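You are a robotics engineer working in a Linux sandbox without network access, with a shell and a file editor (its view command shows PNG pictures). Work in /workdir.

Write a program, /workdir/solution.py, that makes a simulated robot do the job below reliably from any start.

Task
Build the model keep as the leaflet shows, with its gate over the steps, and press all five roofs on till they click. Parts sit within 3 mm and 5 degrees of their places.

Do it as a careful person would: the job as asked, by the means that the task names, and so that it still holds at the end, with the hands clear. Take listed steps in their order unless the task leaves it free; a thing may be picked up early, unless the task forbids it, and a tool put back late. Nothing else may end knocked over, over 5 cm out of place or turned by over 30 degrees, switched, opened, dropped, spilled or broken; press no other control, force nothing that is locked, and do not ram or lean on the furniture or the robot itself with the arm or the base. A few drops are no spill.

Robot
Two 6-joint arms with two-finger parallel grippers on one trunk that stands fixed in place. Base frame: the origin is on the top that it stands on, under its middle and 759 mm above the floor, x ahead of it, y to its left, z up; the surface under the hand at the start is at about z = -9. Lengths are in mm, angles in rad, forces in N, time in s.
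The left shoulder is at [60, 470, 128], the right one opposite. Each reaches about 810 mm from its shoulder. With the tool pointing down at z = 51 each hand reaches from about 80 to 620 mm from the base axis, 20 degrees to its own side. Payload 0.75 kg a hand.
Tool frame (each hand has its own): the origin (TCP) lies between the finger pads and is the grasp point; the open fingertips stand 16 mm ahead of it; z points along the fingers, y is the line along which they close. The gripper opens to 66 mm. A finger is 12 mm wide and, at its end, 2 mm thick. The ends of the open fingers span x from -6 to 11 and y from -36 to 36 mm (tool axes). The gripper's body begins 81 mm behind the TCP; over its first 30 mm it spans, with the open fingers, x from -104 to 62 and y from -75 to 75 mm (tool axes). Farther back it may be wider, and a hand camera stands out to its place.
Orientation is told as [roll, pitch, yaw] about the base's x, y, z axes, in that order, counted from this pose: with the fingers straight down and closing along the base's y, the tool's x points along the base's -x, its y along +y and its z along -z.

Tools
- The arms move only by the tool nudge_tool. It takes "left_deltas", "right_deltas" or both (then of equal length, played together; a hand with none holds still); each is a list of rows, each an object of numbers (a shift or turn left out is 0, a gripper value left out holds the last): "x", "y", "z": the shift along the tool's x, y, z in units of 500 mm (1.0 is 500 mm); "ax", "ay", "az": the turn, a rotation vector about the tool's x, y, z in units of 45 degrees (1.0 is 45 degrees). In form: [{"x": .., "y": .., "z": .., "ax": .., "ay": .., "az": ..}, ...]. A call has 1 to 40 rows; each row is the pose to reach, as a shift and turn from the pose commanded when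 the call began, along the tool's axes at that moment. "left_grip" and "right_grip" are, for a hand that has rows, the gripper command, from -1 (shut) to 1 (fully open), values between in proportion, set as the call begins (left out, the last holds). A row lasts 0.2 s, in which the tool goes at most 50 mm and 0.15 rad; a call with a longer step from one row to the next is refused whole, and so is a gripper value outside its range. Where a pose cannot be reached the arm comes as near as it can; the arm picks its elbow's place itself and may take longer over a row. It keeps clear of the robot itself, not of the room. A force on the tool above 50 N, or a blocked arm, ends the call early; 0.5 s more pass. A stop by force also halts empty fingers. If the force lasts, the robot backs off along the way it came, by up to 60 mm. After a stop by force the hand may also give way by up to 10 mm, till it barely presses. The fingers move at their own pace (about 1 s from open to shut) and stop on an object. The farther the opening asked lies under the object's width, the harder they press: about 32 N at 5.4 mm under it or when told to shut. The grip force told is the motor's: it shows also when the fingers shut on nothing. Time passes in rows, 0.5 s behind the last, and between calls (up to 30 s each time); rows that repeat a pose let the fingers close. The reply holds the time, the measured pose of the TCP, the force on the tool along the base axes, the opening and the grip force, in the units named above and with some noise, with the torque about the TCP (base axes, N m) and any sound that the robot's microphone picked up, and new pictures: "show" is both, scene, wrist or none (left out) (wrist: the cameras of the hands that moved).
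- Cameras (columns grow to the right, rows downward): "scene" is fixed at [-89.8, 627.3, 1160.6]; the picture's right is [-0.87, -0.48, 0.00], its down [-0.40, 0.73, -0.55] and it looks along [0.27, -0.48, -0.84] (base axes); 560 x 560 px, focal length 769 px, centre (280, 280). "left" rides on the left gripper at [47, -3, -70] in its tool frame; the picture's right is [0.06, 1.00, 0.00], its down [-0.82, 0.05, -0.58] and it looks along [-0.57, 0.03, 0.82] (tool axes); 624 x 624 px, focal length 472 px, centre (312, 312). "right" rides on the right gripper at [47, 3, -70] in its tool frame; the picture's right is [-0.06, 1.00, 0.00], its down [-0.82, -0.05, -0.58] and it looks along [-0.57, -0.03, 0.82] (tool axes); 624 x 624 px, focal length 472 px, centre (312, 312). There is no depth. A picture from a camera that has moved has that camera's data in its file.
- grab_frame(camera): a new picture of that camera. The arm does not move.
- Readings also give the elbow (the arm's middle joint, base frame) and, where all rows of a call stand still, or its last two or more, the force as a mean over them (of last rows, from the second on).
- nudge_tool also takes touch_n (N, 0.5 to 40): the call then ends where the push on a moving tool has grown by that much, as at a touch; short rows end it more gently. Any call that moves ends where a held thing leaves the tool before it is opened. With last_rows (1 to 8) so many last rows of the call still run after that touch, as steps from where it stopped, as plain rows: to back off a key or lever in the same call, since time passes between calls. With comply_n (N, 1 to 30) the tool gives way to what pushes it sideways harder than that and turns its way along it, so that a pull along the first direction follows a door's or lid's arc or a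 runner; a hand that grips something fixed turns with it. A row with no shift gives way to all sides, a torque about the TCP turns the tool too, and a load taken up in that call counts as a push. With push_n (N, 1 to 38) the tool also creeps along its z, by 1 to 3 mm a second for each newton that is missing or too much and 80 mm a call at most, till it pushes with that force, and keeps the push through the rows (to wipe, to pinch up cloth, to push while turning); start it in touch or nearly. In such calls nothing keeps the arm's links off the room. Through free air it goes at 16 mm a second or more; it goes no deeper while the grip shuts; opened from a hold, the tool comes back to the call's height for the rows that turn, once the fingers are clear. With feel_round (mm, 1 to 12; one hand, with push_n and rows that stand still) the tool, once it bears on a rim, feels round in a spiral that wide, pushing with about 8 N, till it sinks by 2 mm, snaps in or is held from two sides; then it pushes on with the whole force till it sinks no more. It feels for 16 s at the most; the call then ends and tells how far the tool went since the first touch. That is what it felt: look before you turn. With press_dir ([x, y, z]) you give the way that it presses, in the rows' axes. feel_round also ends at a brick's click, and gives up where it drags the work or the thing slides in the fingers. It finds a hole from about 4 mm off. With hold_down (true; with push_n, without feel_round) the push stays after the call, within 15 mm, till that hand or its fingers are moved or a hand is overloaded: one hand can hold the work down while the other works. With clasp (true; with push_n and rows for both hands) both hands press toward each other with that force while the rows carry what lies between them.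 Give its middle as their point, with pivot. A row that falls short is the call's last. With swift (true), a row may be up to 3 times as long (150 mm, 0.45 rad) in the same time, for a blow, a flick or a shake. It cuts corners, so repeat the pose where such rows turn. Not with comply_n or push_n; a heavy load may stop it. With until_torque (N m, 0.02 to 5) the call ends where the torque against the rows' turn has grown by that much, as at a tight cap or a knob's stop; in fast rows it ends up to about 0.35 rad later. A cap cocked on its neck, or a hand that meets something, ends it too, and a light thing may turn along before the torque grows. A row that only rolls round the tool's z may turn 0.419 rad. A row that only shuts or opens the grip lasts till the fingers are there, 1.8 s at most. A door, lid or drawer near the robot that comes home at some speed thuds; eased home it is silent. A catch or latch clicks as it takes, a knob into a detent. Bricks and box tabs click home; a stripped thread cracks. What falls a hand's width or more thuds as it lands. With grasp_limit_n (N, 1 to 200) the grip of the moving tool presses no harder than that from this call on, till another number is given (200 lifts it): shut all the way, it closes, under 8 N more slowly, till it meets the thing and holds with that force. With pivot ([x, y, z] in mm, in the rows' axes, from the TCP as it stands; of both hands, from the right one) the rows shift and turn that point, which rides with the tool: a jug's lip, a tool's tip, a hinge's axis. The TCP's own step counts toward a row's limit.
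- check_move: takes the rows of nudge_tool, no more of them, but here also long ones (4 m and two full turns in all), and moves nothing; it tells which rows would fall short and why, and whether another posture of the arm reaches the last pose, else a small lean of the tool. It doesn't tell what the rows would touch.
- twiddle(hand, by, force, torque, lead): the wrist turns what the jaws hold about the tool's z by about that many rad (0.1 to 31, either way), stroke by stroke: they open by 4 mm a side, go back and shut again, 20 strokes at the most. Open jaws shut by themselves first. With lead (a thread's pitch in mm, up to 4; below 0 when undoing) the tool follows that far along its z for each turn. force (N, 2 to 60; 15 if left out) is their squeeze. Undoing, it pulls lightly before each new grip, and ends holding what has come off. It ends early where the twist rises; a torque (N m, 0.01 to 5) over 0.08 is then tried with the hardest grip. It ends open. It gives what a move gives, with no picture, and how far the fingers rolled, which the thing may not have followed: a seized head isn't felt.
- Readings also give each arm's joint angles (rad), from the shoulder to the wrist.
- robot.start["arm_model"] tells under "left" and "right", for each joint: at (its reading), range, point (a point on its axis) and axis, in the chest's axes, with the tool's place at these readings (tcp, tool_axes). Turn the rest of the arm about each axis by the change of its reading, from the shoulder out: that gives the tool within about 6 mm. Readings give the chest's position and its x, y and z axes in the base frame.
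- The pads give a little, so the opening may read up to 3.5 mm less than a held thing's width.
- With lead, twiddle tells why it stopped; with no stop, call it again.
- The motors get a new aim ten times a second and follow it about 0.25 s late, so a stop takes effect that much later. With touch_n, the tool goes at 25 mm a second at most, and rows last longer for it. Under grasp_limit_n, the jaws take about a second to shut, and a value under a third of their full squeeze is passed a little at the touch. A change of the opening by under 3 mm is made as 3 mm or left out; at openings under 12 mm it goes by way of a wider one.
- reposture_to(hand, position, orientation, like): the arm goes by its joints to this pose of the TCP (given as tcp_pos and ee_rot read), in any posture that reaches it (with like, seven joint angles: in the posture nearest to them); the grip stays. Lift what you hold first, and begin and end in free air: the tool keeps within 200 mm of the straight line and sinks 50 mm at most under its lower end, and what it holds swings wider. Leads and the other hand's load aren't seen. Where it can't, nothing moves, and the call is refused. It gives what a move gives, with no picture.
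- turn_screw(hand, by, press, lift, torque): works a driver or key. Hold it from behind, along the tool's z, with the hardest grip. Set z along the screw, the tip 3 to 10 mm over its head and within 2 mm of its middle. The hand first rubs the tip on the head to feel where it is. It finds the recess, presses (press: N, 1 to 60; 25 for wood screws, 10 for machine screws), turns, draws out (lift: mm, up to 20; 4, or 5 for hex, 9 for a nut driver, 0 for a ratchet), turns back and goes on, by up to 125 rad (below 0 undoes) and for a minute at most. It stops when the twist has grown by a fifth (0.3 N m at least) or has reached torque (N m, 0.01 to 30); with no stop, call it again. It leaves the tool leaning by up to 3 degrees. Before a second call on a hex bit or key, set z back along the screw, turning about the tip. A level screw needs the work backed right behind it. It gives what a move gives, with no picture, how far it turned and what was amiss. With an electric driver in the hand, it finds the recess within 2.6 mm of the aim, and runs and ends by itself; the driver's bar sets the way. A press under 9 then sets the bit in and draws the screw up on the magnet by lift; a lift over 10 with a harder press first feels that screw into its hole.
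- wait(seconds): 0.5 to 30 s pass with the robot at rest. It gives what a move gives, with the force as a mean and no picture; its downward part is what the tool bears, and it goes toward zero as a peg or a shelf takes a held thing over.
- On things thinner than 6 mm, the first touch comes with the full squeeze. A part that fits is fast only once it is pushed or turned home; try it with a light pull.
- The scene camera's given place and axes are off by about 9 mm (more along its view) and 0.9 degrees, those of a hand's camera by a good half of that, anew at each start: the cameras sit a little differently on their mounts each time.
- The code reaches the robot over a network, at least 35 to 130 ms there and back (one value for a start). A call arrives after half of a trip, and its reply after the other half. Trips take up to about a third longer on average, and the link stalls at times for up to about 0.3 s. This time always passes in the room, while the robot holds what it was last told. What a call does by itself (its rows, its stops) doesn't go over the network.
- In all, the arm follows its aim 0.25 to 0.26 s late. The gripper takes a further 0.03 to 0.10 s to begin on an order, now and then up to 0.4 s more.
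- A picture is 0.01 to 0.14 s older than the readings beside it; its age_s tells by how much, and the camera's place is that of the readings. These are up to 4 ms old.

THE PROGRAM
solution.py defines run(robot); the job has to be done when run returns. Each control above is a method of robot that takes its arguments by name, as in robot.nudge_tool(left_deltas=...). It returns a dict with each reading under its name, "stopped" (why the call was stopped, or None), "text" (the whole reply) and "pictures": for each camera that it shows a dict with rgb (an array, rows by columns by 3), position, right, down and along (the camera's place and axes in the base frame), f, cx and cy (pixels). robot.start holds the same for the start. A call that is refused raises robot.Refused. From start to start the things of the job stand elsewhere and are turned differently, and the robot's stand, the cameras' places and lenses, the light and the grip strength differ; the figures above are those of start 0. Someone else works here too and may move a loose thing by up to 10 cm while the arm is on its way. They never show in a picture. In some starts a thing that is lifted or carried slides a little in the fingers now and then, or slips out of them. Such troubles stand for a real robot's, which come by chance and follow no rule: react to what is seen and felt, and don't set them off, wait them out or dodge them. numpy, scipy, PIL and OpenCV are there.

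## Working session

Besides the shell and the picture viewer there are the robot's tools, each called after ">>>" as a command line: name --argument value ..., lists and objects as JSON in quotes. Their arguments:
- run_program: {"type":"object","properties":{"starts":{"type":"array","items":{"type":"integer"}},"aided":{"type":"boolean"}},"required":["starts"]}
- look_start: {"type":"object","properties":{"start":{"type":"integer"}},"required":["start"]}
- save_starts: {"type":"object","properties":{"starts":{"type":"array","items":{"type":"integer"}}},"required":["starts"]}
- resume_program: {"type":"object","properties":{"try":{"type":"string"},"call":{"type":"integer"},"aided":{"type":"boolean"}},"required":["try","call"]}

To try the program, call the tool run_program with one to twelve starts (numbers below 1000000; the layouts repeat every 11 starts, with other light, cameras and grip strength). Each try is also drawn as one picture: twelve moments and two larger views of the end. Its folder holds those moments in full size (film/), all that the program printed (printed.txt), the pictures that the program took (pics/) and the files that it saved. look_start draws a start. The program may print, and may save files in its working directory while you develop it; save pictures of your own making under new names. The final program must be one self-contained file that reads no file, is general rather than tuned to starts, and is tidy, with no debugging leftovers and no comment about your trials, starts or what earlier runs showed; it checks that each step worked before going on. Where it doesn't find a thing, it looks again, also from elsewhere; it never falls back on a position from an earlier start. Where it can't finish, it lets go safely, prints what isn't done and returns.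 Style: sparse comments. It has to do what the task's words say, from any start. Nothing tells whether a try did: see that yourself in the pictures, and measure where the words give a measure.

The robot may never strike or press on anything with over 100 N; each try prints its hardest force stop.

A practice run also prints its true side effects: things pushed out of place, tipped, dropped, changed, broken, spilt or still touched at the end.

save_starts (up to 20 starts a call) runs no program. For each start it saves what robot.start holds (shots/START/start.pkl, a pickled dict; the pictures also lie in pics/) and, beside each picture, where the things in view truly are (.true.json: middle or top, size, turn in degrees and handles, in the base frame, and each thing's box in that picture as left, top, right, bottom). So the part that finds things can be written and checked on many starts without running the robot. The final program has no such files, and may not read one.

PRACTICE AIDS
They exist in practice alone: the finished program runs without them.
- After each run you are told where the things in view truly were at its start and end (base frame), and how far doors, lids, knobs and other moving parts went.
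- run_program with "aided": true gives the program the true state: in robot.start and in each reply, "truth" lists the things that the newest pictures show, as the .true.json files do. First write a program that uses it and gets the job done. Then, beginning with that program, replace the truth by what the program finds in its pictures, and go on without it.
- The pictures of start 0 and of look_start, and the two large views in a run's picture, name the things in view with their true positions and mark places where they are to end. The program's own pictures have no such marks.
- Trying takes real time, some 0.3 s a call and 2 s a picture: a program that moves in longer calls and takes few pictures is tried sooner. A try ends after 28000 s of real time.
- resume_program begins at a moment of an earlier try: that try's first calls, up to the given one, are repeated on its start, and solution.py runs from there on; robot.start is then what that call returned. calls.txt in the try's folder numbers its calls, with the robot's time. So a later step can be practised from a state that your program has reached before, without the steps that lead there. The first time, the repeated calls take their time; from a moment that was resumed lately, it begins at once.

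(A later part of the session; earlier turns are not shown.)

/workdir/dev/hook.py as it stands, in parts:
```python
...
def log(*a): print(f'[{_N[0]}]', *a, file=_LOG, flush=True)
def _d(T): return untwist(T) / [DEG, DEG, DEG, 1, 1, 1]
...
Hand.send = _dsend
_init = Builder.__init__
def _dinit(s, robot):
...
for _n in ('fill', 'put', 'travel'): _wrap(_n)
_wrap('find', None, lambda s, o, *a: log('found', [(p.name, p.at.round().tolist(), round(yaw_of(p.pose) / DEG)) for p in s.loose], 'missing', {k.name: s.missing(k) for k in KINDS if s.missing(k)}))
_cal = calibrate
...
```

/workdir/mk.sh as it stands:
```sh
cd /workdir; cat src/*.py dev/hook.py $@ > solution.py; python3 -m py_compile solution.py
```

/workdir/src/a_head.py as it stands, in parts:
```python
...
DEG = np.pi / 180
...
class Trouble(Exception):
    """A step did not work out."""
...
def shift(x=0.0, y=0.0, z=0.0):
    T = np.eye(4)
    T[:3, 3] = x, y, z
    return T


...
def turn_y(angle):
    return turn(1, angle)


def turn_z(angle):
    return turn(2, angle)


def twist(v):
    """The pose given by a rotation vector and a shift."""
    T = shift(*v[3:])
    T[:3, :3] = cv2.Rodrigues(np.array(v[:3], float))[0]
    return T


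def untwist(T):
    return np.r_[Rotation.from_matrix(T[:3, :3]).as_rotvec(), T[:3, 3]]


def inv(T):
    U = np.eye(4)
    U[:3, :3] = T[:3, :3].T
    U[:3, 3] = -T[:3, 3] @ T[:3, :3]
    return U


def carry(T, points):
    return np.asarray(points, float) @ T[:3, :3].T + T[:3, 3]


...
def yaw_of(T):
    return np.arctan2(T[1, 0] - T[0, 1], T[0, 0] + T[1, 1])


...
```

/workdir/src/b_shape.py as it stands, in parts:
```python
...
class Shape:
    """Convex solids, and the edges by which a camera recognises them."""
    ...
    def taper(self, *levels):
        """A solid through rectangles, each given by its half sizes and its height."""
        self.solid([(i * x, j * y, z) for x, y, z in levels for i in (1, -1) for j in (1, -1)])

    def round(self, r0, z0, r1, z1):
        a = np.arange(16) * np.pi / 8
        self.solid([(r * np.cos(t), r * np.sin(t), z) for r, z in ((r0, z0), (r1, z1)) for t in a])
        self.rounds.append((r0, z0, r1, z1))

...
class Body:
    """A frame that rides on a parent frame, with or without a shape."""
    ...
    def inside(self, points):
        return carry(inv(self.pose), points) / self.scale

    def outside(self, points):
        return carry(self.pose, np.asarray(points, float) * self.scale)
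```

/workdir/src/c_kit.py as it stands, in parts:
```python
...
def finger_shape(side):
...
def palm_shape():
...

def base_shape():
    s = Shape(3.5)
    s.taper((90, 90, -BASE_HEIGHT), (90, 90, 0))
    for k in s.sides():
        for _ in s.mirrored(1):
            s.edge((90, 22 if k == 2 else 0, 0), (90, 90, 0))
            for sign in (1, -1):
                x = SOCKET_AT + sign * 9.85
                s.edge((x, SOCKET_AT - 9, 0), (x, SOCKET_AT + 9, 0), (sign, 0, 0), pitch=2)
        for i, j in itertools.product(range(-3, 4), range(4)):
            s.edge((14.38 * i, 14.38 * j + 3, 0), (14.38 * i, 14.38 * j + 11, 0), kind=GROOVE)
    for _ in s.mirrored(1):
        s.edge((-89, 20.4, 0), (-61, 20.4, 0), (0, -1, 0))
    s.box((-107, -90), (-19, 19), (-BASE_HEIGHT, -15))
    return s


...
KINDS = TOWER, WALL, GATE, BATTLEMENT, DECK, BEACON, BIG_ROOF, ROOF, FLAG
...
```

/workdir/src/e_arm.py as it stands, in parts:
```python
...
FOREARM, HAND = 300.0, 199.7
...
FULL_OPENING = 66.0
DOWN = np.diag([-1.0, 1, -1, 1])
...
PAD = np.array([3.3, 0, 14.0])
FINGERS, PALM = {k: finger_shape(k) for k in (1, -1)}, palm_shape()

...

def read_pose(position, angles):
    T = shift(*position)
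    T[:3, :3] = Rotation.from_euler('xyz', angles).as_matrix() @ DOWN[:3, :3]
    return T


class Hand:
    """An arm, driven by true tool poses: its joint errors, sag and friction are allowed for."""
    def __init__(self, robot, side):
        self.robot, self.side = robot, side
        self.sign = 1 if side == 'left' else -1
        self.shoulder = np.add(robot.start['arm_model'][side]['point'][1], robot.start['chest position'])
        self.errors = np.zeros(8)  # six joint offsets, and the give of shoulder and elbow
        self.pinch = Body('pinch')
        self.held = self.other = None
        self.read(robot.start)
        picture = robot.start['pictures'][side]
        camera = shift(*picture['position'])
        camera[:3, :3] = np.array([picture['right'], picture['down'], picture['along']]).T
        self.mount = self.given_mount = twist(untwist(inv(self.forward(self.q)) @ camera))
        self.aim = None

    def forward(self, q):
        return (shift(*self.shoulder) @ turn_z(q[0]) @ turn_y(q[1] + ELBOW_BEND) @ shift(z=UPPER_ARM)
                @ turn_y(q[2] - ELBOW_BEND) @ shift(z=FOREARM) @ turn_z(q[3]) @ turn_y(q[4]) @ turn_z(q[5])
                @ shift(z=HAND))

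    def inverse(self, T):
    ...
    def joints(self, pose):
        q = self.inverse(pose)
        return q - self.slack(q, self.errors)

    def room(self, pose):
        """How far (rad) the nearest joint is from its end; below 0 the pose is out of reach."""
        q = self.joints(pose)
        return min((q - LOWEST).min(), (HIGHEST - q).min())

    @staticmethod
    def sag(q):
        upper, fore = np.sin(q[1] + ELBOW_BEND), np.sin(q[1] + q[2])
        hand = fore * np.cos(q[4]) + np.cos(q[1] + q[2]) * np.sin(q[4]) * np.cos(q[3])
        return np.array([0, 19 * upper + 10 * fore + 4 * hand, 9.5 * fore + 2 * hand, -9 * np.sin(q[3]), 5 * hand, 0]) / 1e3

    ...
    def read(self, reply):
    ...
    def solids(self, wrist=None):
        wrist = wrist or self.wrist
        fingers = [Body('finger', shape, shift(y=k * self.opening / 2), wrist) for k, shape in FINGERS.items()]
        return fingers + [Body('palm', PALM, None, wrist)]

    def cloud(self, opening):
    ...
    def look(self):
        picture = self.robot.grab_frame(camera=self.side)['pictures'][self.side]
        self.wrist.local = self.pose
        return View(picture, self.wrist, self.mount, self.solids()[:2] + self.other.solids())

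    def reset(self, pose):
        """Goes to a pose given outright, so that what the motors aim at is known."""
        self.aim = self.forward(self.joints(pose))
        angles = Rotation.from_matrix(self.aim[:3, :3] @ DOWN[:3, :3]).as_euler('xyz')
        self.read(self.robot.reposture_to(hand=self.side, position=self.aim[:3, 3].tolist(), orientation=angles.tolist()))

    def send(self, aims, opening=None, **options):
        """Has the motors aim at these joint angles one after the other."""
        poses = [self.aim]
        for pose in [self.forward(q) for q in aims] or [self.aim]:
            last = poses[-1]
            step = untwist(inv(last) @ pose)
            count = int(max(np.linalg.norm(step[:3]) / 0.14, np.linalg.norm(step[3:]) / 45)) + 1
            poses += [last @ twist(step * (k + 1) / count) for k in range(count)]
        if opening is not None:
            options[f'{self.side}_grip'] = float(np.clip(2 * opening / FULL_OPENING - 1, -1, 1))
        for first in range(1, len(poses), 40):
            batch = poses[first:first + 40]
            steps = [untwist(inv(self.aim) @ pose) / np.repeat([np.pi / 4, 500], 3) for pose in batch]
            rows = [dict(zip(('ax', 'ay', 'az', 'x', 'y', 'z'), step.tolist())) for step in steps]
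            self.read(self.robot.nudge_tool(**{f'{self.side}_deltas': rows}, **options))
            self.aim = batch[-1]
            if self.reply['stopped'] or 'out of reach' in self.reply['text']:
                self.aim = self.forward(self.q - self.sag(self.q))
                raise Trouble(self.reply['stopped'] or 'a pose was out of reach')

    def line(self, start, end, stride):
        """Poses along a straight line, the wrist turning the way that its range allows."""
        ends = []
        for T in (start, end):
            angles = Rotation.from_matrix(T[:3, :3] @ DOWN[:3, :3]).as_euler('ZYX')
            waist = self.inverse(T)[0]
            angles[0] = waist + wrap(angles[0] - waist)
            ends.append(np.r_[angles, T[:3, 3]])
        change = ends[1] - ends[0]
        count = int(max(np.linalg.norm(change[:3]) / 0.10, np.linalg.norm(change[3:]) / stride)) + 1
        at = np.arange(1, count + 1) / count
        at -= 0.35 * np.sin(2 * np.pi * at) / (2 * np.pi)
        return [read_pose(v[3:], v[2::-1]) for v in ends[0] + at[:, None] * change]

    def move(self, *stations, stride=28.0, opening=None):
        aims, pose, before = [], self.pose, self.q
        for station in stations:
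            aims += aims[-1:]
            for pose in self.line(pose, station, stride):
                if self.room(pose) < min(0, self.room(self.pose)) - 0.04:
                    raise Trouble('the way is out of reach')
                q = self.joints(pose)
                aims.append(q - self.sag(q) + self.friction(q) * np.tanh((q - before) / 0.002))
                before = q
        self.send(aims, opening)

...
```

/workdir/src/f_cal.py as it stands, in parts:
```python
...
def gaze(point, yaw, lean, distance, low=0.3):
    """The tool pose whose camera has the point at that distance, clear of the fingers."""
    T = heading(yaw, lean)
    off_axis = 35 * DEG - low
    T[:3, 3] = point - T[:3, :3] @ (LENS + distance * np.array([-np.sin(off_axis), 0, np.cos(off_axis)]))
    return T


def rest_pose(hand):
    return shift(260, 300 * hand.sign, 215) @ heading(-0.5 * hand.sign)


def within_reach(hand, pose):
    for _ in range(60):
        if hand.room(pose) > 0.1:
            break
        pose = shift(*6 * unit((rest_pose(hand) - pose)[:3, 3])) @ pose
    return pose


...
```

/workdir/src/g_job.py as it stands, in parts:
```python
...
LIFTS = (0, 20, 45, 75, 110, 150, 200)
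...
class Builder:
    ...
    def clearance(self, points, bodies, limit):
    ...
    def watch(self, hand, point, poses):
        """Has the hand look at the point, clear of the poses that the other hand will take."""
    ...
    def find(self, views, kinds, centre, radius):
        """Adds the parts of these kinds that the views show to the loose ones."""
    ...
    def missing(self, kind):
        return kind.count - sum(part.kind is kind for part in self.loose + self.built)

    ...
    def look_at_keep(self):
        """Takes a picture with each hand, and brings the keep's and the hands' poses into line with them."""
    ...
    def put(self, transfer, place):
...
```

```bash
cd /workdir && cat src/g_job.py
```

```text
# ---------------------------------------------------------------- the job

SLOP = spread(0.12, 0.1, 0.6, 0.6)  # of a calibrated hand's pose
LEANS = np.arange(-40, 61, 5) * DEG
LIFTS = (0, 20, 45, 75, 110, 150, 200)


@dataclass(eq=False)
class Place:
    """Where a part belongs on its host; entry is how far above that it begins to engage."""
    name: str
    kind: Kind
    host: Body
    local: np.ndarray
    entry: float
    part: Part = None

    def poses(self):
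        count = self.kind.turns or 24
        return [self.host.pose @ self.local @ turn_z(2 * np.pi * k / count) for k in range(count)]

    def nearest(self, pose):
        """Of the ways in which a part fits here, the one turned least from this pose."""
        home = self.host.pose @ self.local
        yaw = yaw_of(inv(home) @ pose)
        return home @ turn_z(yaw - wrap(yaw, 2 * np.pi / self.kind.turns) if self.kind.turns else yaw)


@dataclass(eq=False)
class Transfer:
    """One way to take a part and bring it to a pose; tool is the hand's pose in the part's frame."""
    cost: float
    hand: Hand
    part: Part
    tool: np.ndarray
    width: float
    end: np.ndarray


class Builder:
    def __init__(self, robot):
        self.robot = robot
        self.left, self.right = self.hands = Hand(robot, 'left'), Hand(robot, 'right')
        self.left.other, self.right.other = self.right, self.left
        self.base = Body('base', base_shape(), shift(290, -30, 15), scale=1.04)
        self.loose, self.built, self.fixed = [], [], []

    @property
    def scale(self):
        return self.base.scale

    @property
    def floor(self):
        return self.base.at[2] - TRAY_DEPTH * self.scale

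    @property
    def things(self):
        return [self.base] + self.built + self.loose

    # ------------------------------------------------------------ moving about

    def clearance(self, points, bodies, limit):
        gap = limit
        low, high = points.min(0) - limit, points.max(0) + limit
        for body in bodies:
            corners = body.corners
            if (corners.max(0) > low).all() and (corners.min(0) < high).all():
                gap = body.distance(points, gap)
        return gap

    def travel(self, hand, goal, opening=None):
        """Takes the hand, with what it holds, to the goal over whatever is in the way."""
        cloud = hand.cloud(max(hand.opening, opening or 0))
        if hand.held:
            cloud = np.vstack([cloud, hand.wrist.inside(hand.held.outside(hand.held.shape.cloud))])
        bodies = [b for b in self.things + self.fixed + hand.other.solids() if b is not hand.held]
        best = (4, None)
        for up, down in sorted(itertools.product(LIFTS, repeat=2), key=sum):
            first, second = shift(z=up) @ hand.pose, shift(z=down) @ goal
            gap = 18
            for pose in [first, second] + hand.line(first, second, 15):
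                points = carry(pose, cloud)
                gap = min(self.clearance(points, bodies, gap), points[:, 2].min() - self.floor - 12)
                if gap <= best[0] or hand.room(pose) < min(0, hand.room(hand.pose)):
                    break
            else:
                best = gap, [first] * (up > 0) + [second] * (down > 0) + [goal]
                if gap > 17:
                    break
        if best[1] is None:
            raise Trouble('there is no free way for the hand')
        hand.move(*best[1], opening=opening)

    def watch(self, hand, point, poses):
        """Has the hand look at the point, clear of the poses that the other hand will take."""
        bodies = self.things + self.fixed + [b for T in poses for b in hand.other.solids(Body('wrist', None, T))]
        options = itertools.product((235, 265, 300, 340), (80, 60, 100), (25, 35, 15))
        for distance, yaw, lean in options:
            pose = gaze(point, -hand.sign * yaw * DEG, lean * DEG, distance, 0.1)
            if hand.room(pose) > 0.1 and self.clearance(carry(pose, hand.cloud(FULL_OPENING)), bodies, 40) > 35:
                break
        else:
            pose = rest_pose(hand)
        self.travel(hand, pose, FULL_OPENING)

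    # ------------------------------------------------------------ finding things

    def overlaps(self, part, others):
        return self.clearance(part.outside(part.shape.cloud), others, 0) < -2

    def find(self, views, kinds, centre, radius):
        """Adds the parts of these kinds that the views show to the loose ones."""
        found = []
        for kind in kinds:
            size = np.hypot(*kind.shape.corners[:, :2].T).max()
            yaws = np.arange(-np.pi / kind.turns, np.pi / kind.turns, 3 / size) if kind.turns else [0]
            model = Part(kind, shift(*centre[:2], self.floor + kind.foot * self.scale), self.scale)
            for _, pose in search(views, model, [], radius, yaws, kind.count + 4):
                part = Part(kind, pose, self.scale)
                fit = Fit(views, [part], {part: self.doubt(part)}, self.things, tries=8)
                if fit.likeness(part) > 0.6 and fit.count(part) > 80:
                    found.append((fit.likeness(part), part))
        for _, part in sorted(found, key=lambda pair: -pair[0]):
            if self.missing(part.kind) and not self.overlaps(part, self.things):
                self.loose.append(part)

    def missing(self, kind):
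        return kind.count - sum(part.kind is kind for part in self.loose + self.built)

    @staticmethod
    def doubt(part):
        return spread(2 if part.kind is FLAG else 0.4, 2 if part.kind.turns else 0, 2, 0.7)

    def survey(self):
        for hand in self.hands:
            centre = np.r_[self.base.at[:2] + [45, 285 * hand.sign], self.floor]
            views = []
            for yaw, lean in ((0, -15), (45, -5), (90, -15)):
                hand.move(within_reach(hand, gaze(centre, -hand.sign * yaw * DEG, lean * DEG, 330, 0.15)))
                views.append(hand.look())
            self.find(views, [kind for kind in KINDS if self.missing(kind)], centre, 200)

    def look_at_keep(self):
        """Takes a picture with each hand, and brings the keep's and the hands' poses into line with them."""
        views = [hand.look() for hand in self.hands]
        keep = [self.base] + self.built
        free = {self.base: spread(0, 0.7, 1.5, 0.1), **{view.wrist: SLOP for view in views}}
        fit = Fit(views, keep, free, self.things)
        if fit.match(*keep) < 0.55:
            fit.undo()
            start = self.base.local
            held = [hand.held for hand in self.hands if hand.held]
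            for _, pose in search(views, self.base, self.built, 110, np.arange(-30, 31, 2) * DEG, 3, held):
                self.base.local = pose
                fit = Fit(views, keep, free, self.things)
                if fit.match(*keep) > 0.5:
                    break
                fit.undo()
            else:
                self.base.local = start
                raise Trouble('the keep is not to be seen')
        return views

    def measure_held(self, hand, views):
        part, best = hand.held, (0.5, None)
        yaw = 1 if part.kind.turns else 0.2
        for doubt, tries in ((spread((1, 2.5), yaw, (1.5, 0.7), 1.5), 24), (spread((3, 10), 3 * yaw, (5, 1), 5), 100)):
            fit = Fit(views, [part], {hand.pinch: doubt}, self.things, tries)
            if fit.likeness(part) > best[0]:
                best = fit.likeness(part) + 0.02, hand.pinch.local
            fit.undo()
            if best[0] > 0.8:
                break
        if best[1] is None:
            raise Trouble(f'the {part.name} is not to be seen in the hand')
        hand.pinch.local = best[1]

    def aim_at(self, hand, place):
        """The hand's pose at which what it holds would sit in the place."""
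        views = self.look_at_keep()
        self.measure_held(hand, views)
        free = {hand.pinch: spread(0.7, 0.7, 0.7, 0.7), **{view.wrist: SLOP for view in views}}
        if place.host is not self.base:
            free[place.host] = spread(0.2, 0.5, 0.4, 0.2)
        Fit(views, [hand.held, self.base] + self.built, free, self.things, tries=2)
        return hand.pose @ inv(hand.wrist.pose) @ place.nearest(hand.held.pose) @ inv(hand.held.pose) @ hand.wrist.pose

    # ------------------------------------------------------------ planning

    def plan(self, parts, ends, rise, hands=None):
        """The easiest way to bring one of the parts to one of the poses from that far above, or None."""
        known = {}

        def strain(hand, pose, height):
            key = hand, height, pose.round(2).tobytes()
            if key not in known:
                room = min(hand.room(pose), hand.room(shift(z=height) @ pose))
                known[key] = np.inf if room < 0.1 else 3 * max(0, 0.35 - room) + 0.15 * hand.joints(pose)[5] ** 2
            return known[key]

        options = []
        for hand, part, lean in itertools.product(hands or self.hands, parts, LEANS):
            for point, yaw, width in part.kind.pinches:
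                tool = shift(*np.multiply(point, self.scale)) @ heading(yaw, lean) @ shift(*-PAD)
                cost = strain(hand, part.pose @ tool, 70) + abs(lean) * (1.5 if lean > 0 else 3) + abs(point[1]) / 40
                if cost < np.inf and (part.pose @ tool)[2, 2] < -0.45:
                    options += [Transfer(cost + strain(hand, end @ tool, rise), hand, part, tool, width * self.scale, end)
                                for end in ends]
        best = None
        for option in sorted(options, key=lambda o: o.cost):
            if option.cost >= (best.cost if best else np.inf):
                break
            for pose in (option.part.pose, option.end):
                key = option.part, (pose @ option.tool).round(2).tobytes()
                if key not in known:
                    known[key] = self.grip_room(option, pose)
                option.cost += np.inf if known[key] < 2 else (10 - known[key]) / 12
            if option.cost < (best.cost if best else np.inf):
                best = option
        return best

    def grip_room(self, transfer, pose):
        """The gap between the open hand, about the part at this pose, and all else."""
        part = Part(transfer.part.kind, pose, self.scale)
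        points = carry(pose @ transfer.tool, transfer.hand.cloud(min(transfer.width + 12, FULL_OPENING)))
        if part.distance(points, 1) < 1 or points[:, 2].min() < part.corners[:, 2].min() + 1:
            return 0
        bodies = [b for b in self.things + self.fixed if b is not transfer.part]
        return self.clearance(points, bodies, 10)

    # ------------------------------------------------------------ handling

    def take(self, transfer):
        hand, part, tool = transfer.hand, transfer.part, transfer.tool
        for _ in range(3):
            grasp = part.pose @ tool
            rise = part.corners[:, 2].max() - carry(grasp, PAD)[2] + 10
            self.travel(hand, shift(*unit(grasp[:3, 0] * [1, 1, 0]) * 25 + UP * (rise + 20)) @ grasp, FULL_OPENING)
            fit = Fit([hand.look()], [part], {part: self.doubt(part)}, self.things)
            if fit.likeness(part) < 0.6:
                self.loose.remove(part)
                raise Trouble(f'the {part.name} is not where it was')
            if np.linalg.norm((part.pose @ tool - grasp)[:3, 3]) < 5:
                break
        grasp = part.pose @ tool
        hand.move(shift(z=rise) @ grasp, stride=12, opening=min(transfer.width + 14, FULL_OPENING))
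        hand.settle(grasp, within=1.2)
        held = inv(hand.pose) @ part.pose
        hand.grip(0)
        if not -4.5 < hand.opening - transfer.width < 2:
            hand.grip(transfer.width + 14)
            hand.move(shift(z=rise + 20) @ grasp)
            raise Trouble(f'the fingers missed the {part.name}')
        miss = untwist(shift(*-PAD) @ held @ tool @ shift(*PAD))
        hand.pinch.local = shift(*PAD) @ twist(miss * [0, 1, 0, 1, 0, 1])  # the pads square and centre it
        hand.held, part.parent, part.local = part, hand.pinch, shift(*-PAD) @ inv(tool)
        hand.move(shift(z=32) @ grasp, stride=6)

    def lower(self, hand, goal, entry):
        """Lets the held part down into its place; returns how far above it the part has come to rest."""
        hand.settle(shift(z=entry + 3) @ goal, within=0.8)
        height = entry + 3
        while height > -3:
            before = (hand.pose - goal)[2, 3]
            height = max(min(height, before) - (10 if before > entry - 10 else 16), -4)
            hand.move(shift(z=height) @ goal, stride=3 if before > entry - 10 else 5)
            now = (hand.pose - goal)[2, 3]
            if now > max(height + 4.5, 1.5):
                for dx, dy in ((1.5, 0), (-1.5, 0), (0, 1.5), (0, -1.5)):
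                    hand.move(shift(z=height) @ shift(*(turn_z(yaw_of(self.base.pose)) @ [dx, dy, 0, 0])[:3]) @ goal)
                    now = (hand.pose - goal)[2, 3]
                    if now < max(height + 4, 1.5):
                        break
                else:
                    break
        return now

    def press(self, hand, goal):
        for force in (6, 12, 18, 24, 30, 36):
            q = hand.joints(goal)
            hand.send([q - hand.sag(q) + hand.jacobian(q)[5] * -force / np.array([150, 230, 230, 110, 110, 50]) / 1e3] * 2)
            if 'click' in hand.reply['text']:
                break
        clicked = 'click' in hand.reply['text']
        hand.move(shift(z=-1) @ hand.pose)
        return clicked

    def release(self, hand):
        part = hand.held
        part.put(part.pose)
        hand.held = None
        hand.grip(min(hand.opening + 12, FULL_OPENING))
        rise = part.corners[:, 2].max() - carry(hand.pose, PAD)[2] + 22
        hand.move(shift(z=rise) @ hand.pose, stride=10)

    def put(self, transfer, place):
        hand, part = transfer.hand, transfer.part
        self.travel(hand, shift(z=place.entry + 14) @ transfer.end @ transfer.tool)
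        for _ in range(4):
            goal = self.aim_at(hand, place)
            left = self.lower(hand, goal, place.entry)
            if left < 1.5 or part.kind in (ROOF, BIG_ROOF) and left < place.entry - 1.5:
                break
            hand.move(shift(z=place.entry + 10) @ goal, stride=6)
        else:
            raise Trouble(f'the {part.name} does not go in')
        if part.kind in (ROOF, BIG_ROOF) and place.entry:
            self.press(hand, goal)
        self.release(hand)
        home = place.nearest(part.pose)
        part.put(home, place.host)
        views = self.look_at_keep()
        home = part.pose
        fit = Fit(views, [part], {part: spread(1.5, 2 if part.kind.turns else 0, 1.2, 2)}, self.things)
        off = untwist(inv(home) @ part.pose)
        if fit.likeness(part) < 0.55:
            self.loose.remove(part)
            raise Trouble(f'the {part.name} is gone')
        if place.entry and (np.linalg.norm(off[3:]) > 2 or np.linalg.norm(off[:3]) > 4 * DEG):
            raise Trouble(f'the {part.name} does not sit right')
        if place.entry:
            part.put(home @ twist(off * [0, 0, 0.7, 0.5, 0.5, 0]), place.host)
            self.loose.remove(part)
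            self.built.append(part)
            place.part = part

    def carry_out(self, transfer, place):
        end = transfer.end @ transfer.tool
        start = transfer.part.pose @ transfer.tool
        point = np.r_[(transfer.end[:2, 3] + self.base.at[:2]) / 2, transfer.end[2, 3] + place.entry + 15]
        self.watch(transfer.hand.other, point, [start, shift(z=70) @ start, end, shift(z=place.entry + 45) @ end])
        self.take(transfer)
        self.put(transfer, place)

    def fill(self, place):
        kind = place.kind
        if not any(part.kind is kind for part in self.loose):
            self.survey()
        parts = [part for part in self.loose if part.kind is kind]
        transfer = self.plan(parts, place.poses(), max(place.entry + 20, 50))
        if transfer and transfer.cost < 2:
            return self.carry_out(transfer, place)
        best = (transfer.cost, transfer, place) if transfer else (np.inf,)
        height = (WALL_HEIGHT + COLLAR_HEIGHT) * any(part.kind is DECK for part in self.built)
        for yaw in (0, QUARTER, QUARTER / 2, -QUARTER / 2):
            bench = Place('bench', kind, self.base, shift(z=(height + kind.foot) * self.scale) @ turn_z(yaw), 0)
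            stand_in = Part(kind, bench.poses()[0], self.scale)
            if self.overlaps(stand_in, self.built):
                continue
            first = self.plan(parts, bench.poses(), max(115 - height, 50))
            second = first and self.plan([stand_in], place.poses(), max(place.entry + 20, 50))
            if second and first.cost + second.cost + 1 < best[0]:
                best = first.cost + second.cost + 1, first, bench
        if best[0] == np.inf:
            raise Trouble(f'no {kind.name} can be brought there')
        self.carry_out(*best[1:])

    def places(self):
        """The leaflet's steps; a later place may lie on the part that fills an earlier one."""
        def place(name, kind, host, at, entry, yaw=0.0):
            return Place(name, kind, host, shift(*np.multiply(at, self.scale)) @ turn_z(yaw), entry * self.scale)

        corners = {'back right': (1, -1), 'front right': (-1, -1), 'back left': (1, 1), 'front left': (-1, 1)}
        sides = {'right': (0, -1), 'back': (1, 0), 'left': (0, 1), 'front': (-1, 0)}
        towers = {name: place(f'{name} tower', TOWER, self.base, (x * SOCKET_AT, y * SOCKET_AT, 0), TOWER_PEG)
                  for name, (x, y) in corners.items()}
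        yield from towers.values()
        for name, (x, y) in sides.items():
            yield place(f'{name} wall', GATE if x < 0 else WALL, self.base, (x * SOCKET_AT, y * SOCKET_AT, 0),
                        TOWER_HEIGHT, y * QUARTER)
        deck = place('deck', DECK, self.base, (0, 0, WALL_HEIGHT), TOWER_HEIGHT - WALL_HEIGHT)
        yield deck
        z = WALL_HEIGHT + DECK_HEIGHT
        for name, (x, y) in sides.items():
            yield place(f'{name} battlement', BATTLEMENT, self.base, (x * SOCKET_AT, y * SOCKET_AT, z),
                        TOWER_HEIGHT - z, y * QUARTER)
        beacon = place('beacon tower', BEACON, deck.part, (0, 0, COLLAR_HEIGHT), BEACON_PEG)
        yield beacon
        for name, tower in reversed(towers.items()):
            yield place(f'{name} roof', ROOF, tower.part, (0, 0, TOWER_HEIGHT), STUD_HEIGHT)
        big_roof = place('big roof', BIG_ROOF, beacon.part, (0, 0, BEACON_HEIGHT), STUD_HEIGHT)
        yield big_roof
        yield place('flag', FLAG, big_roof.part, (0, 0, FERRULE_HEIGHT - FLAG_DEPTH), FLAG_DEPTH,
                    yaw_of(inv(big_roof.part.pose) @ self.base.pose))

    def build(self):
        for hand in self.hands:
            hand.reset(rest_pose(hand))
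        calibrate(self.hands, self.base)
        pole = Shape()
        pole.round(50, 0, 50, 900)
        self.fixed.append(Body('pole', pole))
        self.survey()
        for place in self.places():
            troubles = 0
            while not place.part:
                try:
                    self.fill(place)
                except Trouble as trouble:
                    print(place.name, trouble)
                    troubles += 1
                    if troubles > 2 or any(hand.held for hand in self.hands):
                        raise


def run(robot):
    builder = Builder(robot)
    builder.build()
    for hand in builder.hands:
        builder.travel(hand, rest_pose(hand), FULL_OPENING)
```

```bash
cd /workdir && ls runs && cat runs/008_start5/dev.txt | cut -c1-220 | head -150
```

```text
002_start1
003_start0
004_start0
004_start2
005_start3
005_start4
005_start5
006_start5
007_start5
008_start0
008_start3
008_start5
[40] cal 18 [1.3 1.5 3.5 2.5 2.1 2.3 1.2 1.8 2.2 0.9 1.8 1.5 2.7 2.  1.7 1.4 1.4 2.2] [254.1 -34.4  14.9] -9.6 1.0600
[46] found [('window wall', [374.0, 303.0, -2.0], -1), ('battlement', [225.0, 307.0, -2.0], -1), ('window wall', [371.0, 175.0, -2.0], -1), ('battlement', [222.0, 178.0, -2.0], -2), ('window wall', [321.0, 176.0, -2.0], 
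[52] found [('window wall', [374.0, 303.0, -2.0], -1), ('battlement', [225.0, 307.0, -2.0], -1), ('window wall', [371.0, 175.0, -2.0], -1), ('battlement', [222.0, 178.0, -2.0], -2), ('window wall', [321.0, 176.0, -2.0], 
[52] == back right tower left corner tower [434.  138.   12.1] cost 1.14 lean 30 pinch [ 0.   0.  72.1] q [-1.1  0.7  1.  -0.3  1.1  0.8] room 0.44 t 93 cpu 24
[55]   fit take corner tower 202 match 0.93 like 0.93 corner tower [-0.1  0.1  0.1  0.9  0.4 -0.1]
[59]   took w 35.5 of 36.1 [ 0.  -0.   0.  -0.2  0.   1.3] 31.2
[62]   fit look_at_keep base 481 match 0.98 like 0.98 base [ 0.   0.   0.2 -0.9 -0.4 -0. ] wrist [ 0.  -0.1 -0.  -0.6 -0.5  0. ] wrist [ 0.1 -0.   0.1 -0.5 -0.6  0.3]
[62]   fit measure_held corner tower 564 match 0.79 like 0.79 pinch [ 1.   0.3  0.1 -0.3 -0.1  0.4]
[62]   fit aim_at corner tower 1039 match 0.90 like 0.82 pinch [-0.4 -0.2 -0.5  0.2  0.1 -0.3] wrist [-0.1 -0.1 -0.   0.1 -0.5  0.3] wrist [-0.   0.   0.   0.  -0.2 -0.2]
[63]      settle aim [-0.6  1.   9.5] at [ 0.1  0.2 18.2] F [ 0.9 -1.7  0.5] w 35.5
[64]      lower aim [-1.   0.8  3.2] at [ 0.7 -0.2 13.9] F [ 0.8 -2.3  1.8] w 35.5
[65]      lower aim [ 2.3  2.1 -2. ] at [ 0.  -0.1  9.9] F [ 0.5 -1.5  1. ] w 35.5
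[66]      lower aim [-1.   0.9 -8. ] at [-0.1 -0.3  3.3] F [ 1.  -2.1  0.9] w 35.5
[67]      lower aim [ 4.1  0.7 -8. ] at [ 0.4 -0.6  0.4] F [-2.2  1.5 -0.5] w 35.5
[68]      lower aim [ -1.5   0.9 -11.7] at [ 0.6 -0.8 -0.1] F [ 1.6 -1.7  1.5] w 35.5
[68]   lower -> -0.05315865696638866
[72]   fit look_at_keep base 435 match 0.99 like 0.99 base [ 0.   0.   0.   0.  -0.5 -0. ] wrist [ 0.  -0.  -0.  -0.4 -0.4  0. ] wrist [ 0.  -0.   0.  -0.3 -0.4  0.3]
[72]   fit put corner tower 534 match 0.77 like 0.77 corner tower [-0.1  0.5 -0.4  0.2 -0.4  0. ]
[72] == front right tower left corner tower [438.2 337.1  12.1] cost 0.31 lean 10 pinch [ 0.   0.  72.1] q [-1.3  0.7  0.9 -0.   1.4  0.4] room 0.47 t 122 cpu 24
[75]   fit take corner tower 277 match 0.88 like 0.88 corner tower [-0.   0.1  0.  -0.4  0.9  0.4]
[79]   took w 35.5 of 36.1 [ 0.  -0.   0.  -0.1  0.   0.5] 30.6
[82]   fit look_at_keep base 839 match 0.91 like 0.99 base [ 0.   0.  -0.2  0.9  0.7 -0. ] wrist [ 0.  -0.  -0.1 -0.3 -0.1 -0.7] wrist [ 0.   0.1  0.1  0.1 -0.   0.2]
[82]   fit measure_held corner tower 624 match 0.76 like 0.76 pinch [ 0.   0.1  0.1 -0.9 -0.   1.1]
[82]   fit measure_held corner tower 623 match 0.77 like 0.77 pinch [ 0.   0.   0.1 -0.8 -0.   1. ]
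[82]   fit aim_at corner tower 1461 match 0.89 like 0.86 pinch [-0.  -0.  -0.1  0.1  0.  -0.1] wrist [-0.2  0.  -0.  -0.1 -0.2  0.7] wrist [-0.1  0.   0.1 -0.2 -0.1 -0.2]
[83]      settle aim [ 1.7  1.8 22.3] at [ 0.2 -0.2 16.3] F [ 2.7 -9.3 -0.2] w 35.5
[84]      settle aim [ 1.8 -0.2 23.9] at [-0.1  0.7 18.6] F [-0.4  4.  -3.6] w 35.5
[85]      settle aim [ 1.   1.4 15.8] at [-0.4 -0.7 19.1] F [ 1.9 -4.4  1.7] w 35.5
[86]      settle aim [ 1.1  1.7 15.7] at [-0.3 -0.8 17.5] F [ 0.6 -6.   1.1] w 35.5
[87]      lower aim [-0.1  1.2  3.7] at [-0.5 -0.6  8. ] F [ 1.3 -3.4  0.2] w 35.5
[88]      lower aim [-0.2  1.4 -8.3] at [-0.5 -0.5  0.5] F [ 0.8 -2.3 -0.3] w 35.5
[89]      lower aim [  0.8   2.1 -13. ] at [-0.4 -1.  -0. ] F [-0.1 -1.7  3.1] w 35.5
[89]   lower -> -0.00774728963638438
[93]   fit look_at_keep base 813 match 0.90 like 0.98 base [ 0.   0.   0.1  0.1 -0.1  0. ] wrist [ 0.   0.  -0.   0.1 -0.2  0.3] wrist [ 0.   0.1  0.   0.1 -0.2  0.1]
[93]   fit put corner tower 629 match 0.82 like 0.82 corner tower [-0.1 -0.2 -0.5 -0.  -0.4 -0.1]
[93] == back left tower left corner tower [437.  270.9  12. ] cost 0.10 lean -0 pinch [ 0.   0.  72.1] q [-1.1  0.7  1.   0.   1.5  0.7] room 0.51 t 153 cpu 26
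[96]   fit take corner tower 288 match 0.87 like 0.87 corner tower [ 0.   0.5  0.  -0.9  0.8  0.5]
[100]   took w 35.7 of 36.1 [ 0.   0.2  0.  -0.4  0.   0.2] 30.9
[103]   fit look_at_keep base 1168 match 0.92 like 0.98 base [ 0.   0.  -0.  -0.   0.1 -0. ] wrist [-0.  -0.1 -0.  -0.3 -0.3 -1. ] wrist [ 0.1  0.1  0.  -0.3 -0.3  0.1]
[103]   fit measure_held corner tower 573 match 0.70 like 0.70 pinch [ 0.1 -0.3  0.1 -0.7  0.   5.2]
[103]   fit measure_held corner tower 571 match 0.71 like 0.71 pinch [ 0.1 -0.3  0.1 -0.8 -0.   5.3]
[103]   fit aim_at corner tower 1752 match 0.87 like 0.77 pinch [-0.1  0.1 -0.1 -0.1  0.   0.3] wrist [-0.1 -0.1 -0.1  0.2 -0.2  0.2] wrist [ 0.  -0.   0.   0.1  0.1 -0.1]
[104]      settle aim [ 0.3  1.7 21.4] at [ 0.2 -1.2 16.5] F [ 3.5 -6.9 -0.1] w 35.7
[105]      settle aim [ 0.1  1.9 22.5] at [-0.9  0.2 16.2] F [ 2.  -5.1 -1.2] w 35.7
[106]      settle aim [ 1.6 -0.  19.5] at [-0.7 -0.1 18.1] F [-3.1  3.2 -3.5] w 35.7
[107]      lower aim [-0.6  1.1  4.1] at [-0.2 -0.4 11. ] F [ 1.1 -2.1  0.7] w 35.7
[108]      lower aim [-0.7  1.2 -7.2] at [-0.5  0.   0.3] F [ 0.8 -1.6  2.6] w 35.7
[109]      lower aim [  0.1   1.5 -11.7] at [-0.3 -0.3  0.3] F [ 1.3 -1.7  7. ] w 35.7
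[109]   lower -> 0.3064185809254951
[113]   fit look_at_keep base 1290 match 0.93 like 0.97 base [ 0.   0.  -0.   0.1 -0.1  0. ] wrist [-0.1  0.  -0.  -0.2 -0.3  0.1] wrist [ 0.1  0.1  0.  -0.2 -0.3  0.1]
[113]   fit put corner tower 577 match 0.80 like 0.80 corner tower [-0.1 -0.2 -0.1  0.4  0.1 -0.1]
[113] == front left tower left corner tower [435.3 204.7  12. ] cost 0.09 lean -0 pinch [ 0.   0.  72.1] q [-1.3  0.4  1.5  0.   1.3  0.5] room 0.77 t 189 cpu 28
[116]   fit take corner tower 281 match 0.87 like 0.87 corner tower [-0.1  0.3  0.1 -0.8  0.4  0.6]
[121]   took w 35.7 of 36.1 [ 0.  -0.1  0.  -0.8  0.  -0. ] 31.0
[124]   fit look_at_keep base 1501 match 0.88 like 0.98 base [ 0.   0.  -0.1 -0.3 -0.5  0. ] wrist [ 0.   0.  -0.  -0.2 -0.2 -0. ] wrist [ 0.1  0.  -0.  -0.1 -0.3  0.4]
[124]   fit measure_held corner tower 530 match 0.75 like 0.75 pinch [-0.3 -0.3 -0.2 -0.8  0.1  0.8]
[124]   fit measure_held corner tower 530 match 0.75 like 0.75 pinch [-0.3 -0.3 -0.2 -0.8  0.1  0.8]
[124]   fit aim_at corner tower 2036 match 0.85 like 0.77 pinch [ 0. -0.  0. -0. -0.  0.] wrist [ 0.   0.   0.  -0.   0.1  0. ] wrist [-0. -0. -0.  0. -0. -0.]
[125]      settle aim [ 0.2  2.  11.3] at [-0.5 -1.1 18.5] F [ 0.2 -0.2  0.6] w 35.7
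[126]      settle aim [ 0.8  2.2 15. ] at [-0.7  0.6 18.3] F [-0.9  2.6 -1.2] w 35.7
[127]      settle aim [ 0.7  0.9 15.9] at [ 0.1 -0.6 18.4] F [ 0.1 -1.  -0.2] w 35.7
[128]      lower aim [-0.7  1.6  2.3] at [ 0.2 -0.   7.8] F [-0.5 -0.2  1.5] w 35.7
[129]      lower aim [-0.8  1.6 -7.8] at [0.2 0.1 0.4] F [0.4 0.2 3.7] w 35.7
[130]      lower aim [ -0.6   1.9 -11. ] at [ 0.2 -0.1  0.4] F [0.3 1.  7.8] w 35.7
[130]   lower -> 0.41510004967156533
[134]   fit look_at_keep base 1649 match 0.88 like 0.98 base [0.  0.  0.  0.1 0.2 0. ] wrist [-0.1  0.1  0.  -0.5 -0.4  0. ] wrist [ 0.1  0.  -0.  -0.2 -0.4  0.5]
[134]   fit put corner tower 569 match 0.83 like 0.83 corner tower [-0.1 -0.1  0.1 -0.2 -0.3 -0.2]
[134] == bench left window wall [320.8 175.7  -1.8] cost 0.44 lean 10 pinch [ 0.   0.  43.5] q [-1.2  0.6  1.2 -0.1  1.2  0.6] room 0.56 t 226 cpu 30
[137]   fit take window wall 176 match 0.91 like 0.91 window wall [ 0.3 -0.   0.1  0.3  0.8 -0.1]
[141]   TEXT stopped in row 6 (left hand): the held thing left the tool; the commanded pose is now the measured one
[141] TROUBLE take stopped in row 6 (left hand): the held thing left the tool; the commanded pose is now the measured one
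[141] Traceback (most recent call last):
  File "solution.py", line 1573, in run
    try: _run(robot)
         ~~~~^^^^^^^
  File "solution.py", line 1495, in run
    builder.build()
    ~~~~~~~~~~~~~^^
  File "solution.py", line 1485, in build
    self.fill(place)
    ~~~~~~~~~^^^^^^^
  File "solution.py", line 1550, in g
    try: o = f(s, *a, **k)
             ~^^^^^^^^^^^^
  File "solution.py", line 1443, in fill
    self.carry_out(*best[1:])
    ~~~~~~~~~~~~~~^^^^^^^^^^^
  File "solution.py", line 1550, in g
    try: o = f(s, *a, **k)
             ~^^^^^^^^^^^^
  File "solution.py", line 1419, in carry_out
    self.take(transfer)
    ~~~~~~~~~^^^^^^^^^^
  File "solution.py", line 1550, in g
    try: o = f(s, *a, **k)
             ~^^^^^^^^^^^^
  File "solution.py", line 1344, in take
    hand.move(shift(z=32) @ grasp, stride=6)
    ~~~~~~~~~^^^^^^^^^^^^^^^^^^^^^^^^^^^^^^^
  File "solution.py", line 959, in move
    self.send(aims, opening)
    ~~~~~~~~~^^^^^^^^^^^^^^^
  File "solution.py", line 1529, in _dsend
    try: _send(s, aims, opening, **k)
         ~~~~~^^^^^^^^^^^^^^^^^^^^^^^
  File "solution.py", line 933, in send
    raise Trouble(self.reply['stopped'] or 'a pose was out of reach')
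<run_path>.Trouble: stopped in row 6 (left hand): the held thing left the tool; the commanded pose is now the measured one

[141] END built 4 t 235 cpu 30
```

View /workdir/start0/pics/000_scene.png

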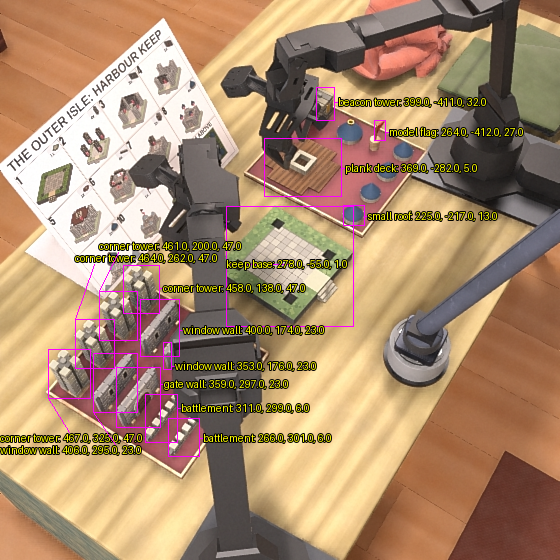

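```bash
cd /workdir && cp -r src /tmp/src_008 && python3 - <<'E'
import re
p='src/e_arm.py'; s=open(p).read()
a=s.index('    def line(self'); b=s.index('    def move(self')
s=s[:a]+'''    def way(self, start, end, stride):
        """Poses from start to end: straight for a lift or a short step, else as the joints go."""
        step = untwist(inv(start) @ end)
        first, last = self.inverse(start), self.inverse(end)
        count = int(max(np.abs(last - first).max() / 0.09, np.linalg.norm(step[3:]) / stride)) + 1
        at = np.arange(1, count + 1) / count
        at -= 0.35 * np.sin(2 * np.pi * at) / (2 * np.pi)
        if np.linalg.norm(step[:3]) < 0.2 and np.hypot(*(end - start)[:2, 3]) < 60:
            return [start @ twist(step * t) for t in at]
        return [self.forward(first + t * (last - first)) for t in at]

'''+s[b:]
s=s.replace("self.line(pose, station, stride)","self.way(pose, station, stride)")
s=s.replace('''        return fingers + [Body('palm', PALM, None, wrist)]
''','''        q = self.inverse(wrist.pose)
        forearm = inv(turn_y(q[4]) @ turn_z(q[5]) @ shift(z=HAND))
        return fingers + [Body('palm', PALM, None, wrist), Body('forearm', SLEEVE, forearm, wrist)]
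''')
s=s.replace("FINGERS, PALM = {k: finger_shape(k) for k in (1, -1)}, palm_shape()","FINGERS, PALM, SLEEVE = {k: finger_shape(k) for k in (1, -1)}, palm_shape(), forearm_shape()")
s=s.replace('''        self.aim = None

''','''        self.aim, self.astray = None, True

''')
s=s.replace('''        self.aim = self.forward(self.joints(pose))
        angles = Rotation.from_matrix(self.aim[:3, :3] @ DOWN[:3, :3]).as_euler('xyz')
        self.read(self.robot.reposture_to(hand=self.side, position=self.aim[:3, 3].tolist(), orientation=angles.tolist()))
''','''        q = self.joints(pose)
        aim = self.forward(q - self.sag(q))
        angles = Rotation.from_matrix(aim[:3, :3] @ DOWN[:3, :3]).as_euler('xyz')
        q[[0, 3, 5]] *= -self.sign
        self.read(self.robot.reposture_to(hand=self.side, position=aim[:3, 3].tolist(), orientation=angles.tolist(),
                                          like=np.insert(q, 2, 0).tolist()))
        self.aim, self.astray = aim, False
''')
s=s.replace('''                self.aim = self.forward(self.q - self.sag(self.q))
''','''                self.aim, self.astray = self.forward(self.q), True
''')
s=s.replace('''def read_pose(position, angles):
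    T = shift(*position)
    T[:3, :3] = Rotation.from_euler('xyz', angles).as_matrix() @ DOWN[:3, :3]
    return T


''','')
open(p,'w').write(s)

p='src/c_kit.py'; s=open(p).read()
s=s.replace('''def base_shape():''','''def forearm_shape():
    s = Shape(8.0)
    s.taper((40, 40, -330), (40, 40, 25))
    return s


def base_shape():''')
open(p,'w').write(s)

p='src/g_job.py'; s=open(p).read()
a=s.index('    def travel(self'); b=s.index('    def watch(self')
s=s[:a]+'''    def route(self, hand, goal, opening):
        """Stations by which the hand, with what it holds, gets to the goal over all that is in the way."""
        cloud = hand.cloud(max(hand.opening, opening or 0))
        if hand.held:
            cloud = np.vstack([cloud, hand.wrist.inside(hand.held.outside(hand.held.shape.cloud))])
        bodies, arm = [b for b in self.things + self.fixed if b is not hand.held], hand.other.solids()
        berth = self.clearance(carry(hand.pose, cloud), arm, 25) - 2
        best = (4, None)
        for up, down in sorted(itertools.product(LIFTS, repeat=2), key=sum):
            first, second = shift(z=up) @ hand.pose, shift(z=down) @ goal
            if min(hand.room(first), hand.room(second)) < min(0, hand.room(hand.pose)):
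                continue
            across, gap = [first] + hand.way(first, second, 15), 18
            for pose in across[-1:] + across:
                points = carry(pose, cloud)
                gap = min(self.clearance(points, bodies, gap), points[:, 2].min() - self.floor - 12)
                if gap <= best[0]:
                    break
            else:
                poses = hand.way(second, goal, 25) + across + hand.way(hand.pose, first, 25)
                if all(self.clearance(carry(pose, cloud), arm, 25) > berth for pose in poses):
                    best = gap, [first] * (up > 0) + [second] * (down > 0) + [goal]
            if best[0] > 17:
                break
        return best[1]

    def travel(self, hand, goal, opening=None, make_way=True):
        stations = self.route(hand, goal, opening)
        if not stations and make_way:
            self.travel(hand.other, rest_pose(hand.other), make_way=False)
            stations = self.route(hand, goal, opening)
        if not stations:
            raise Trouble('there is no free way for the hand')
        hand.move(*stations, opening=opening)

'''+s[b:]
a=s.index('    def survey(self'); b=s.index('    def look_at_keep(self')
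s=s[:a]+'''    def scan(self, hand, centre, radius):
        views = []
        for yaw, lean in ((0, -15), (45, -5), (90, -15)):
            pose = gaze(centre, -hand.sign * yaw * DEG, lean * DEG, 170 + 0.8 * radius, 0.15)
            self.travel(hand, within_reach(hand, pose), FULL_OPENING)
            views.append(hand.look())
        self.find(views, [kind for kind in KINDS if self.missing(kind)], centre, radius)

    def survey(self):
        for hand in self.hands:
            if any(map(self.missing, KINDS)):
                self.scan(hand, np.r_[self.base.at[:2] + [45, 285 * hand.sign], self.floor], 200)

'''+s[b:]
s=s.replace('''                self.loose.remove(part)
                raise Trouble(f'the {part.name} is not where it was')''','''                self.lose(part)
                raise Trouble(f'the {part.name} is not where it was')''')
s=s.replace('''            self.loose.remove(part)
            raise Trouble(f'the {part.name} is gone')''','''            self.lose(part)
            raise Trouble(f'the {part.name} is gone')''')
s=s.replace("self.loose, self.built, self.fixed = [], [], []","self.loose, self.built, self.fixed, self.lost = [], [], [], []")
s=s.replace('''    def places(self):''','''    def lose(self, part):
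        part.put(part.pose)
        self.loose.remove(part)
        self.lost.append(part)

    def recover(self):
        for hand in self.hands:
            if hand.held and hand.opening < 1.5:
                self.lose(hand.held)
                hand.held = None
            if hand.astray:
                hand.move(shift(z=40) @ hand.pose, stride=10)
                hand.reset(hand.pose)
        while self.lost:
            centre = np.r_[self.lost.pop().at[:2], self.floor]
            self.scan(self.left if centre[1] > 0 else self.right, centre, 125)
        self.survey()

    def places(self):''')
s=s.replace('''                    if troubles > 2 or any(hand.held for hand in self.hands):
                        raise
''','''                    self.recover()
                    if troubles > 3 or any(hand.held for hand in self.hands):
                        raise
''')
open(p,'w').write(s)
p='dev/hook.py'; s=open(p).read()
s=s.replace("log('found', [(p.name, p.at.round().tolist(), round(yaw_of(p.pose) / DEG)) for p in s.loose], 'missing', {k.name: s.missing(k) for k in KINDS if s.missing(k)})","log('missing', {k.name: s.missing(k) for k in KINDS if s.missing(k)}, 'found', [(p.name, p.at.round().tolist(), round(yaw_of(p.pose) / DEG)) for p in s.loose[::-1]])")
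s=s.replace("_init = Builder.__init__","""_reset = Hand.reset
def _dreset(s, pose):
    _reset(s, pose); log('  reset', s.side, _d(inv(pose) @ s.pose))
Hand.reset = _dreset
_init = Builder.__init__""")
open(p,'w').write(s)
E
grep -n read_pose src/*.py dev/*.py; sh mk.sh
```

```text
(no output)
```

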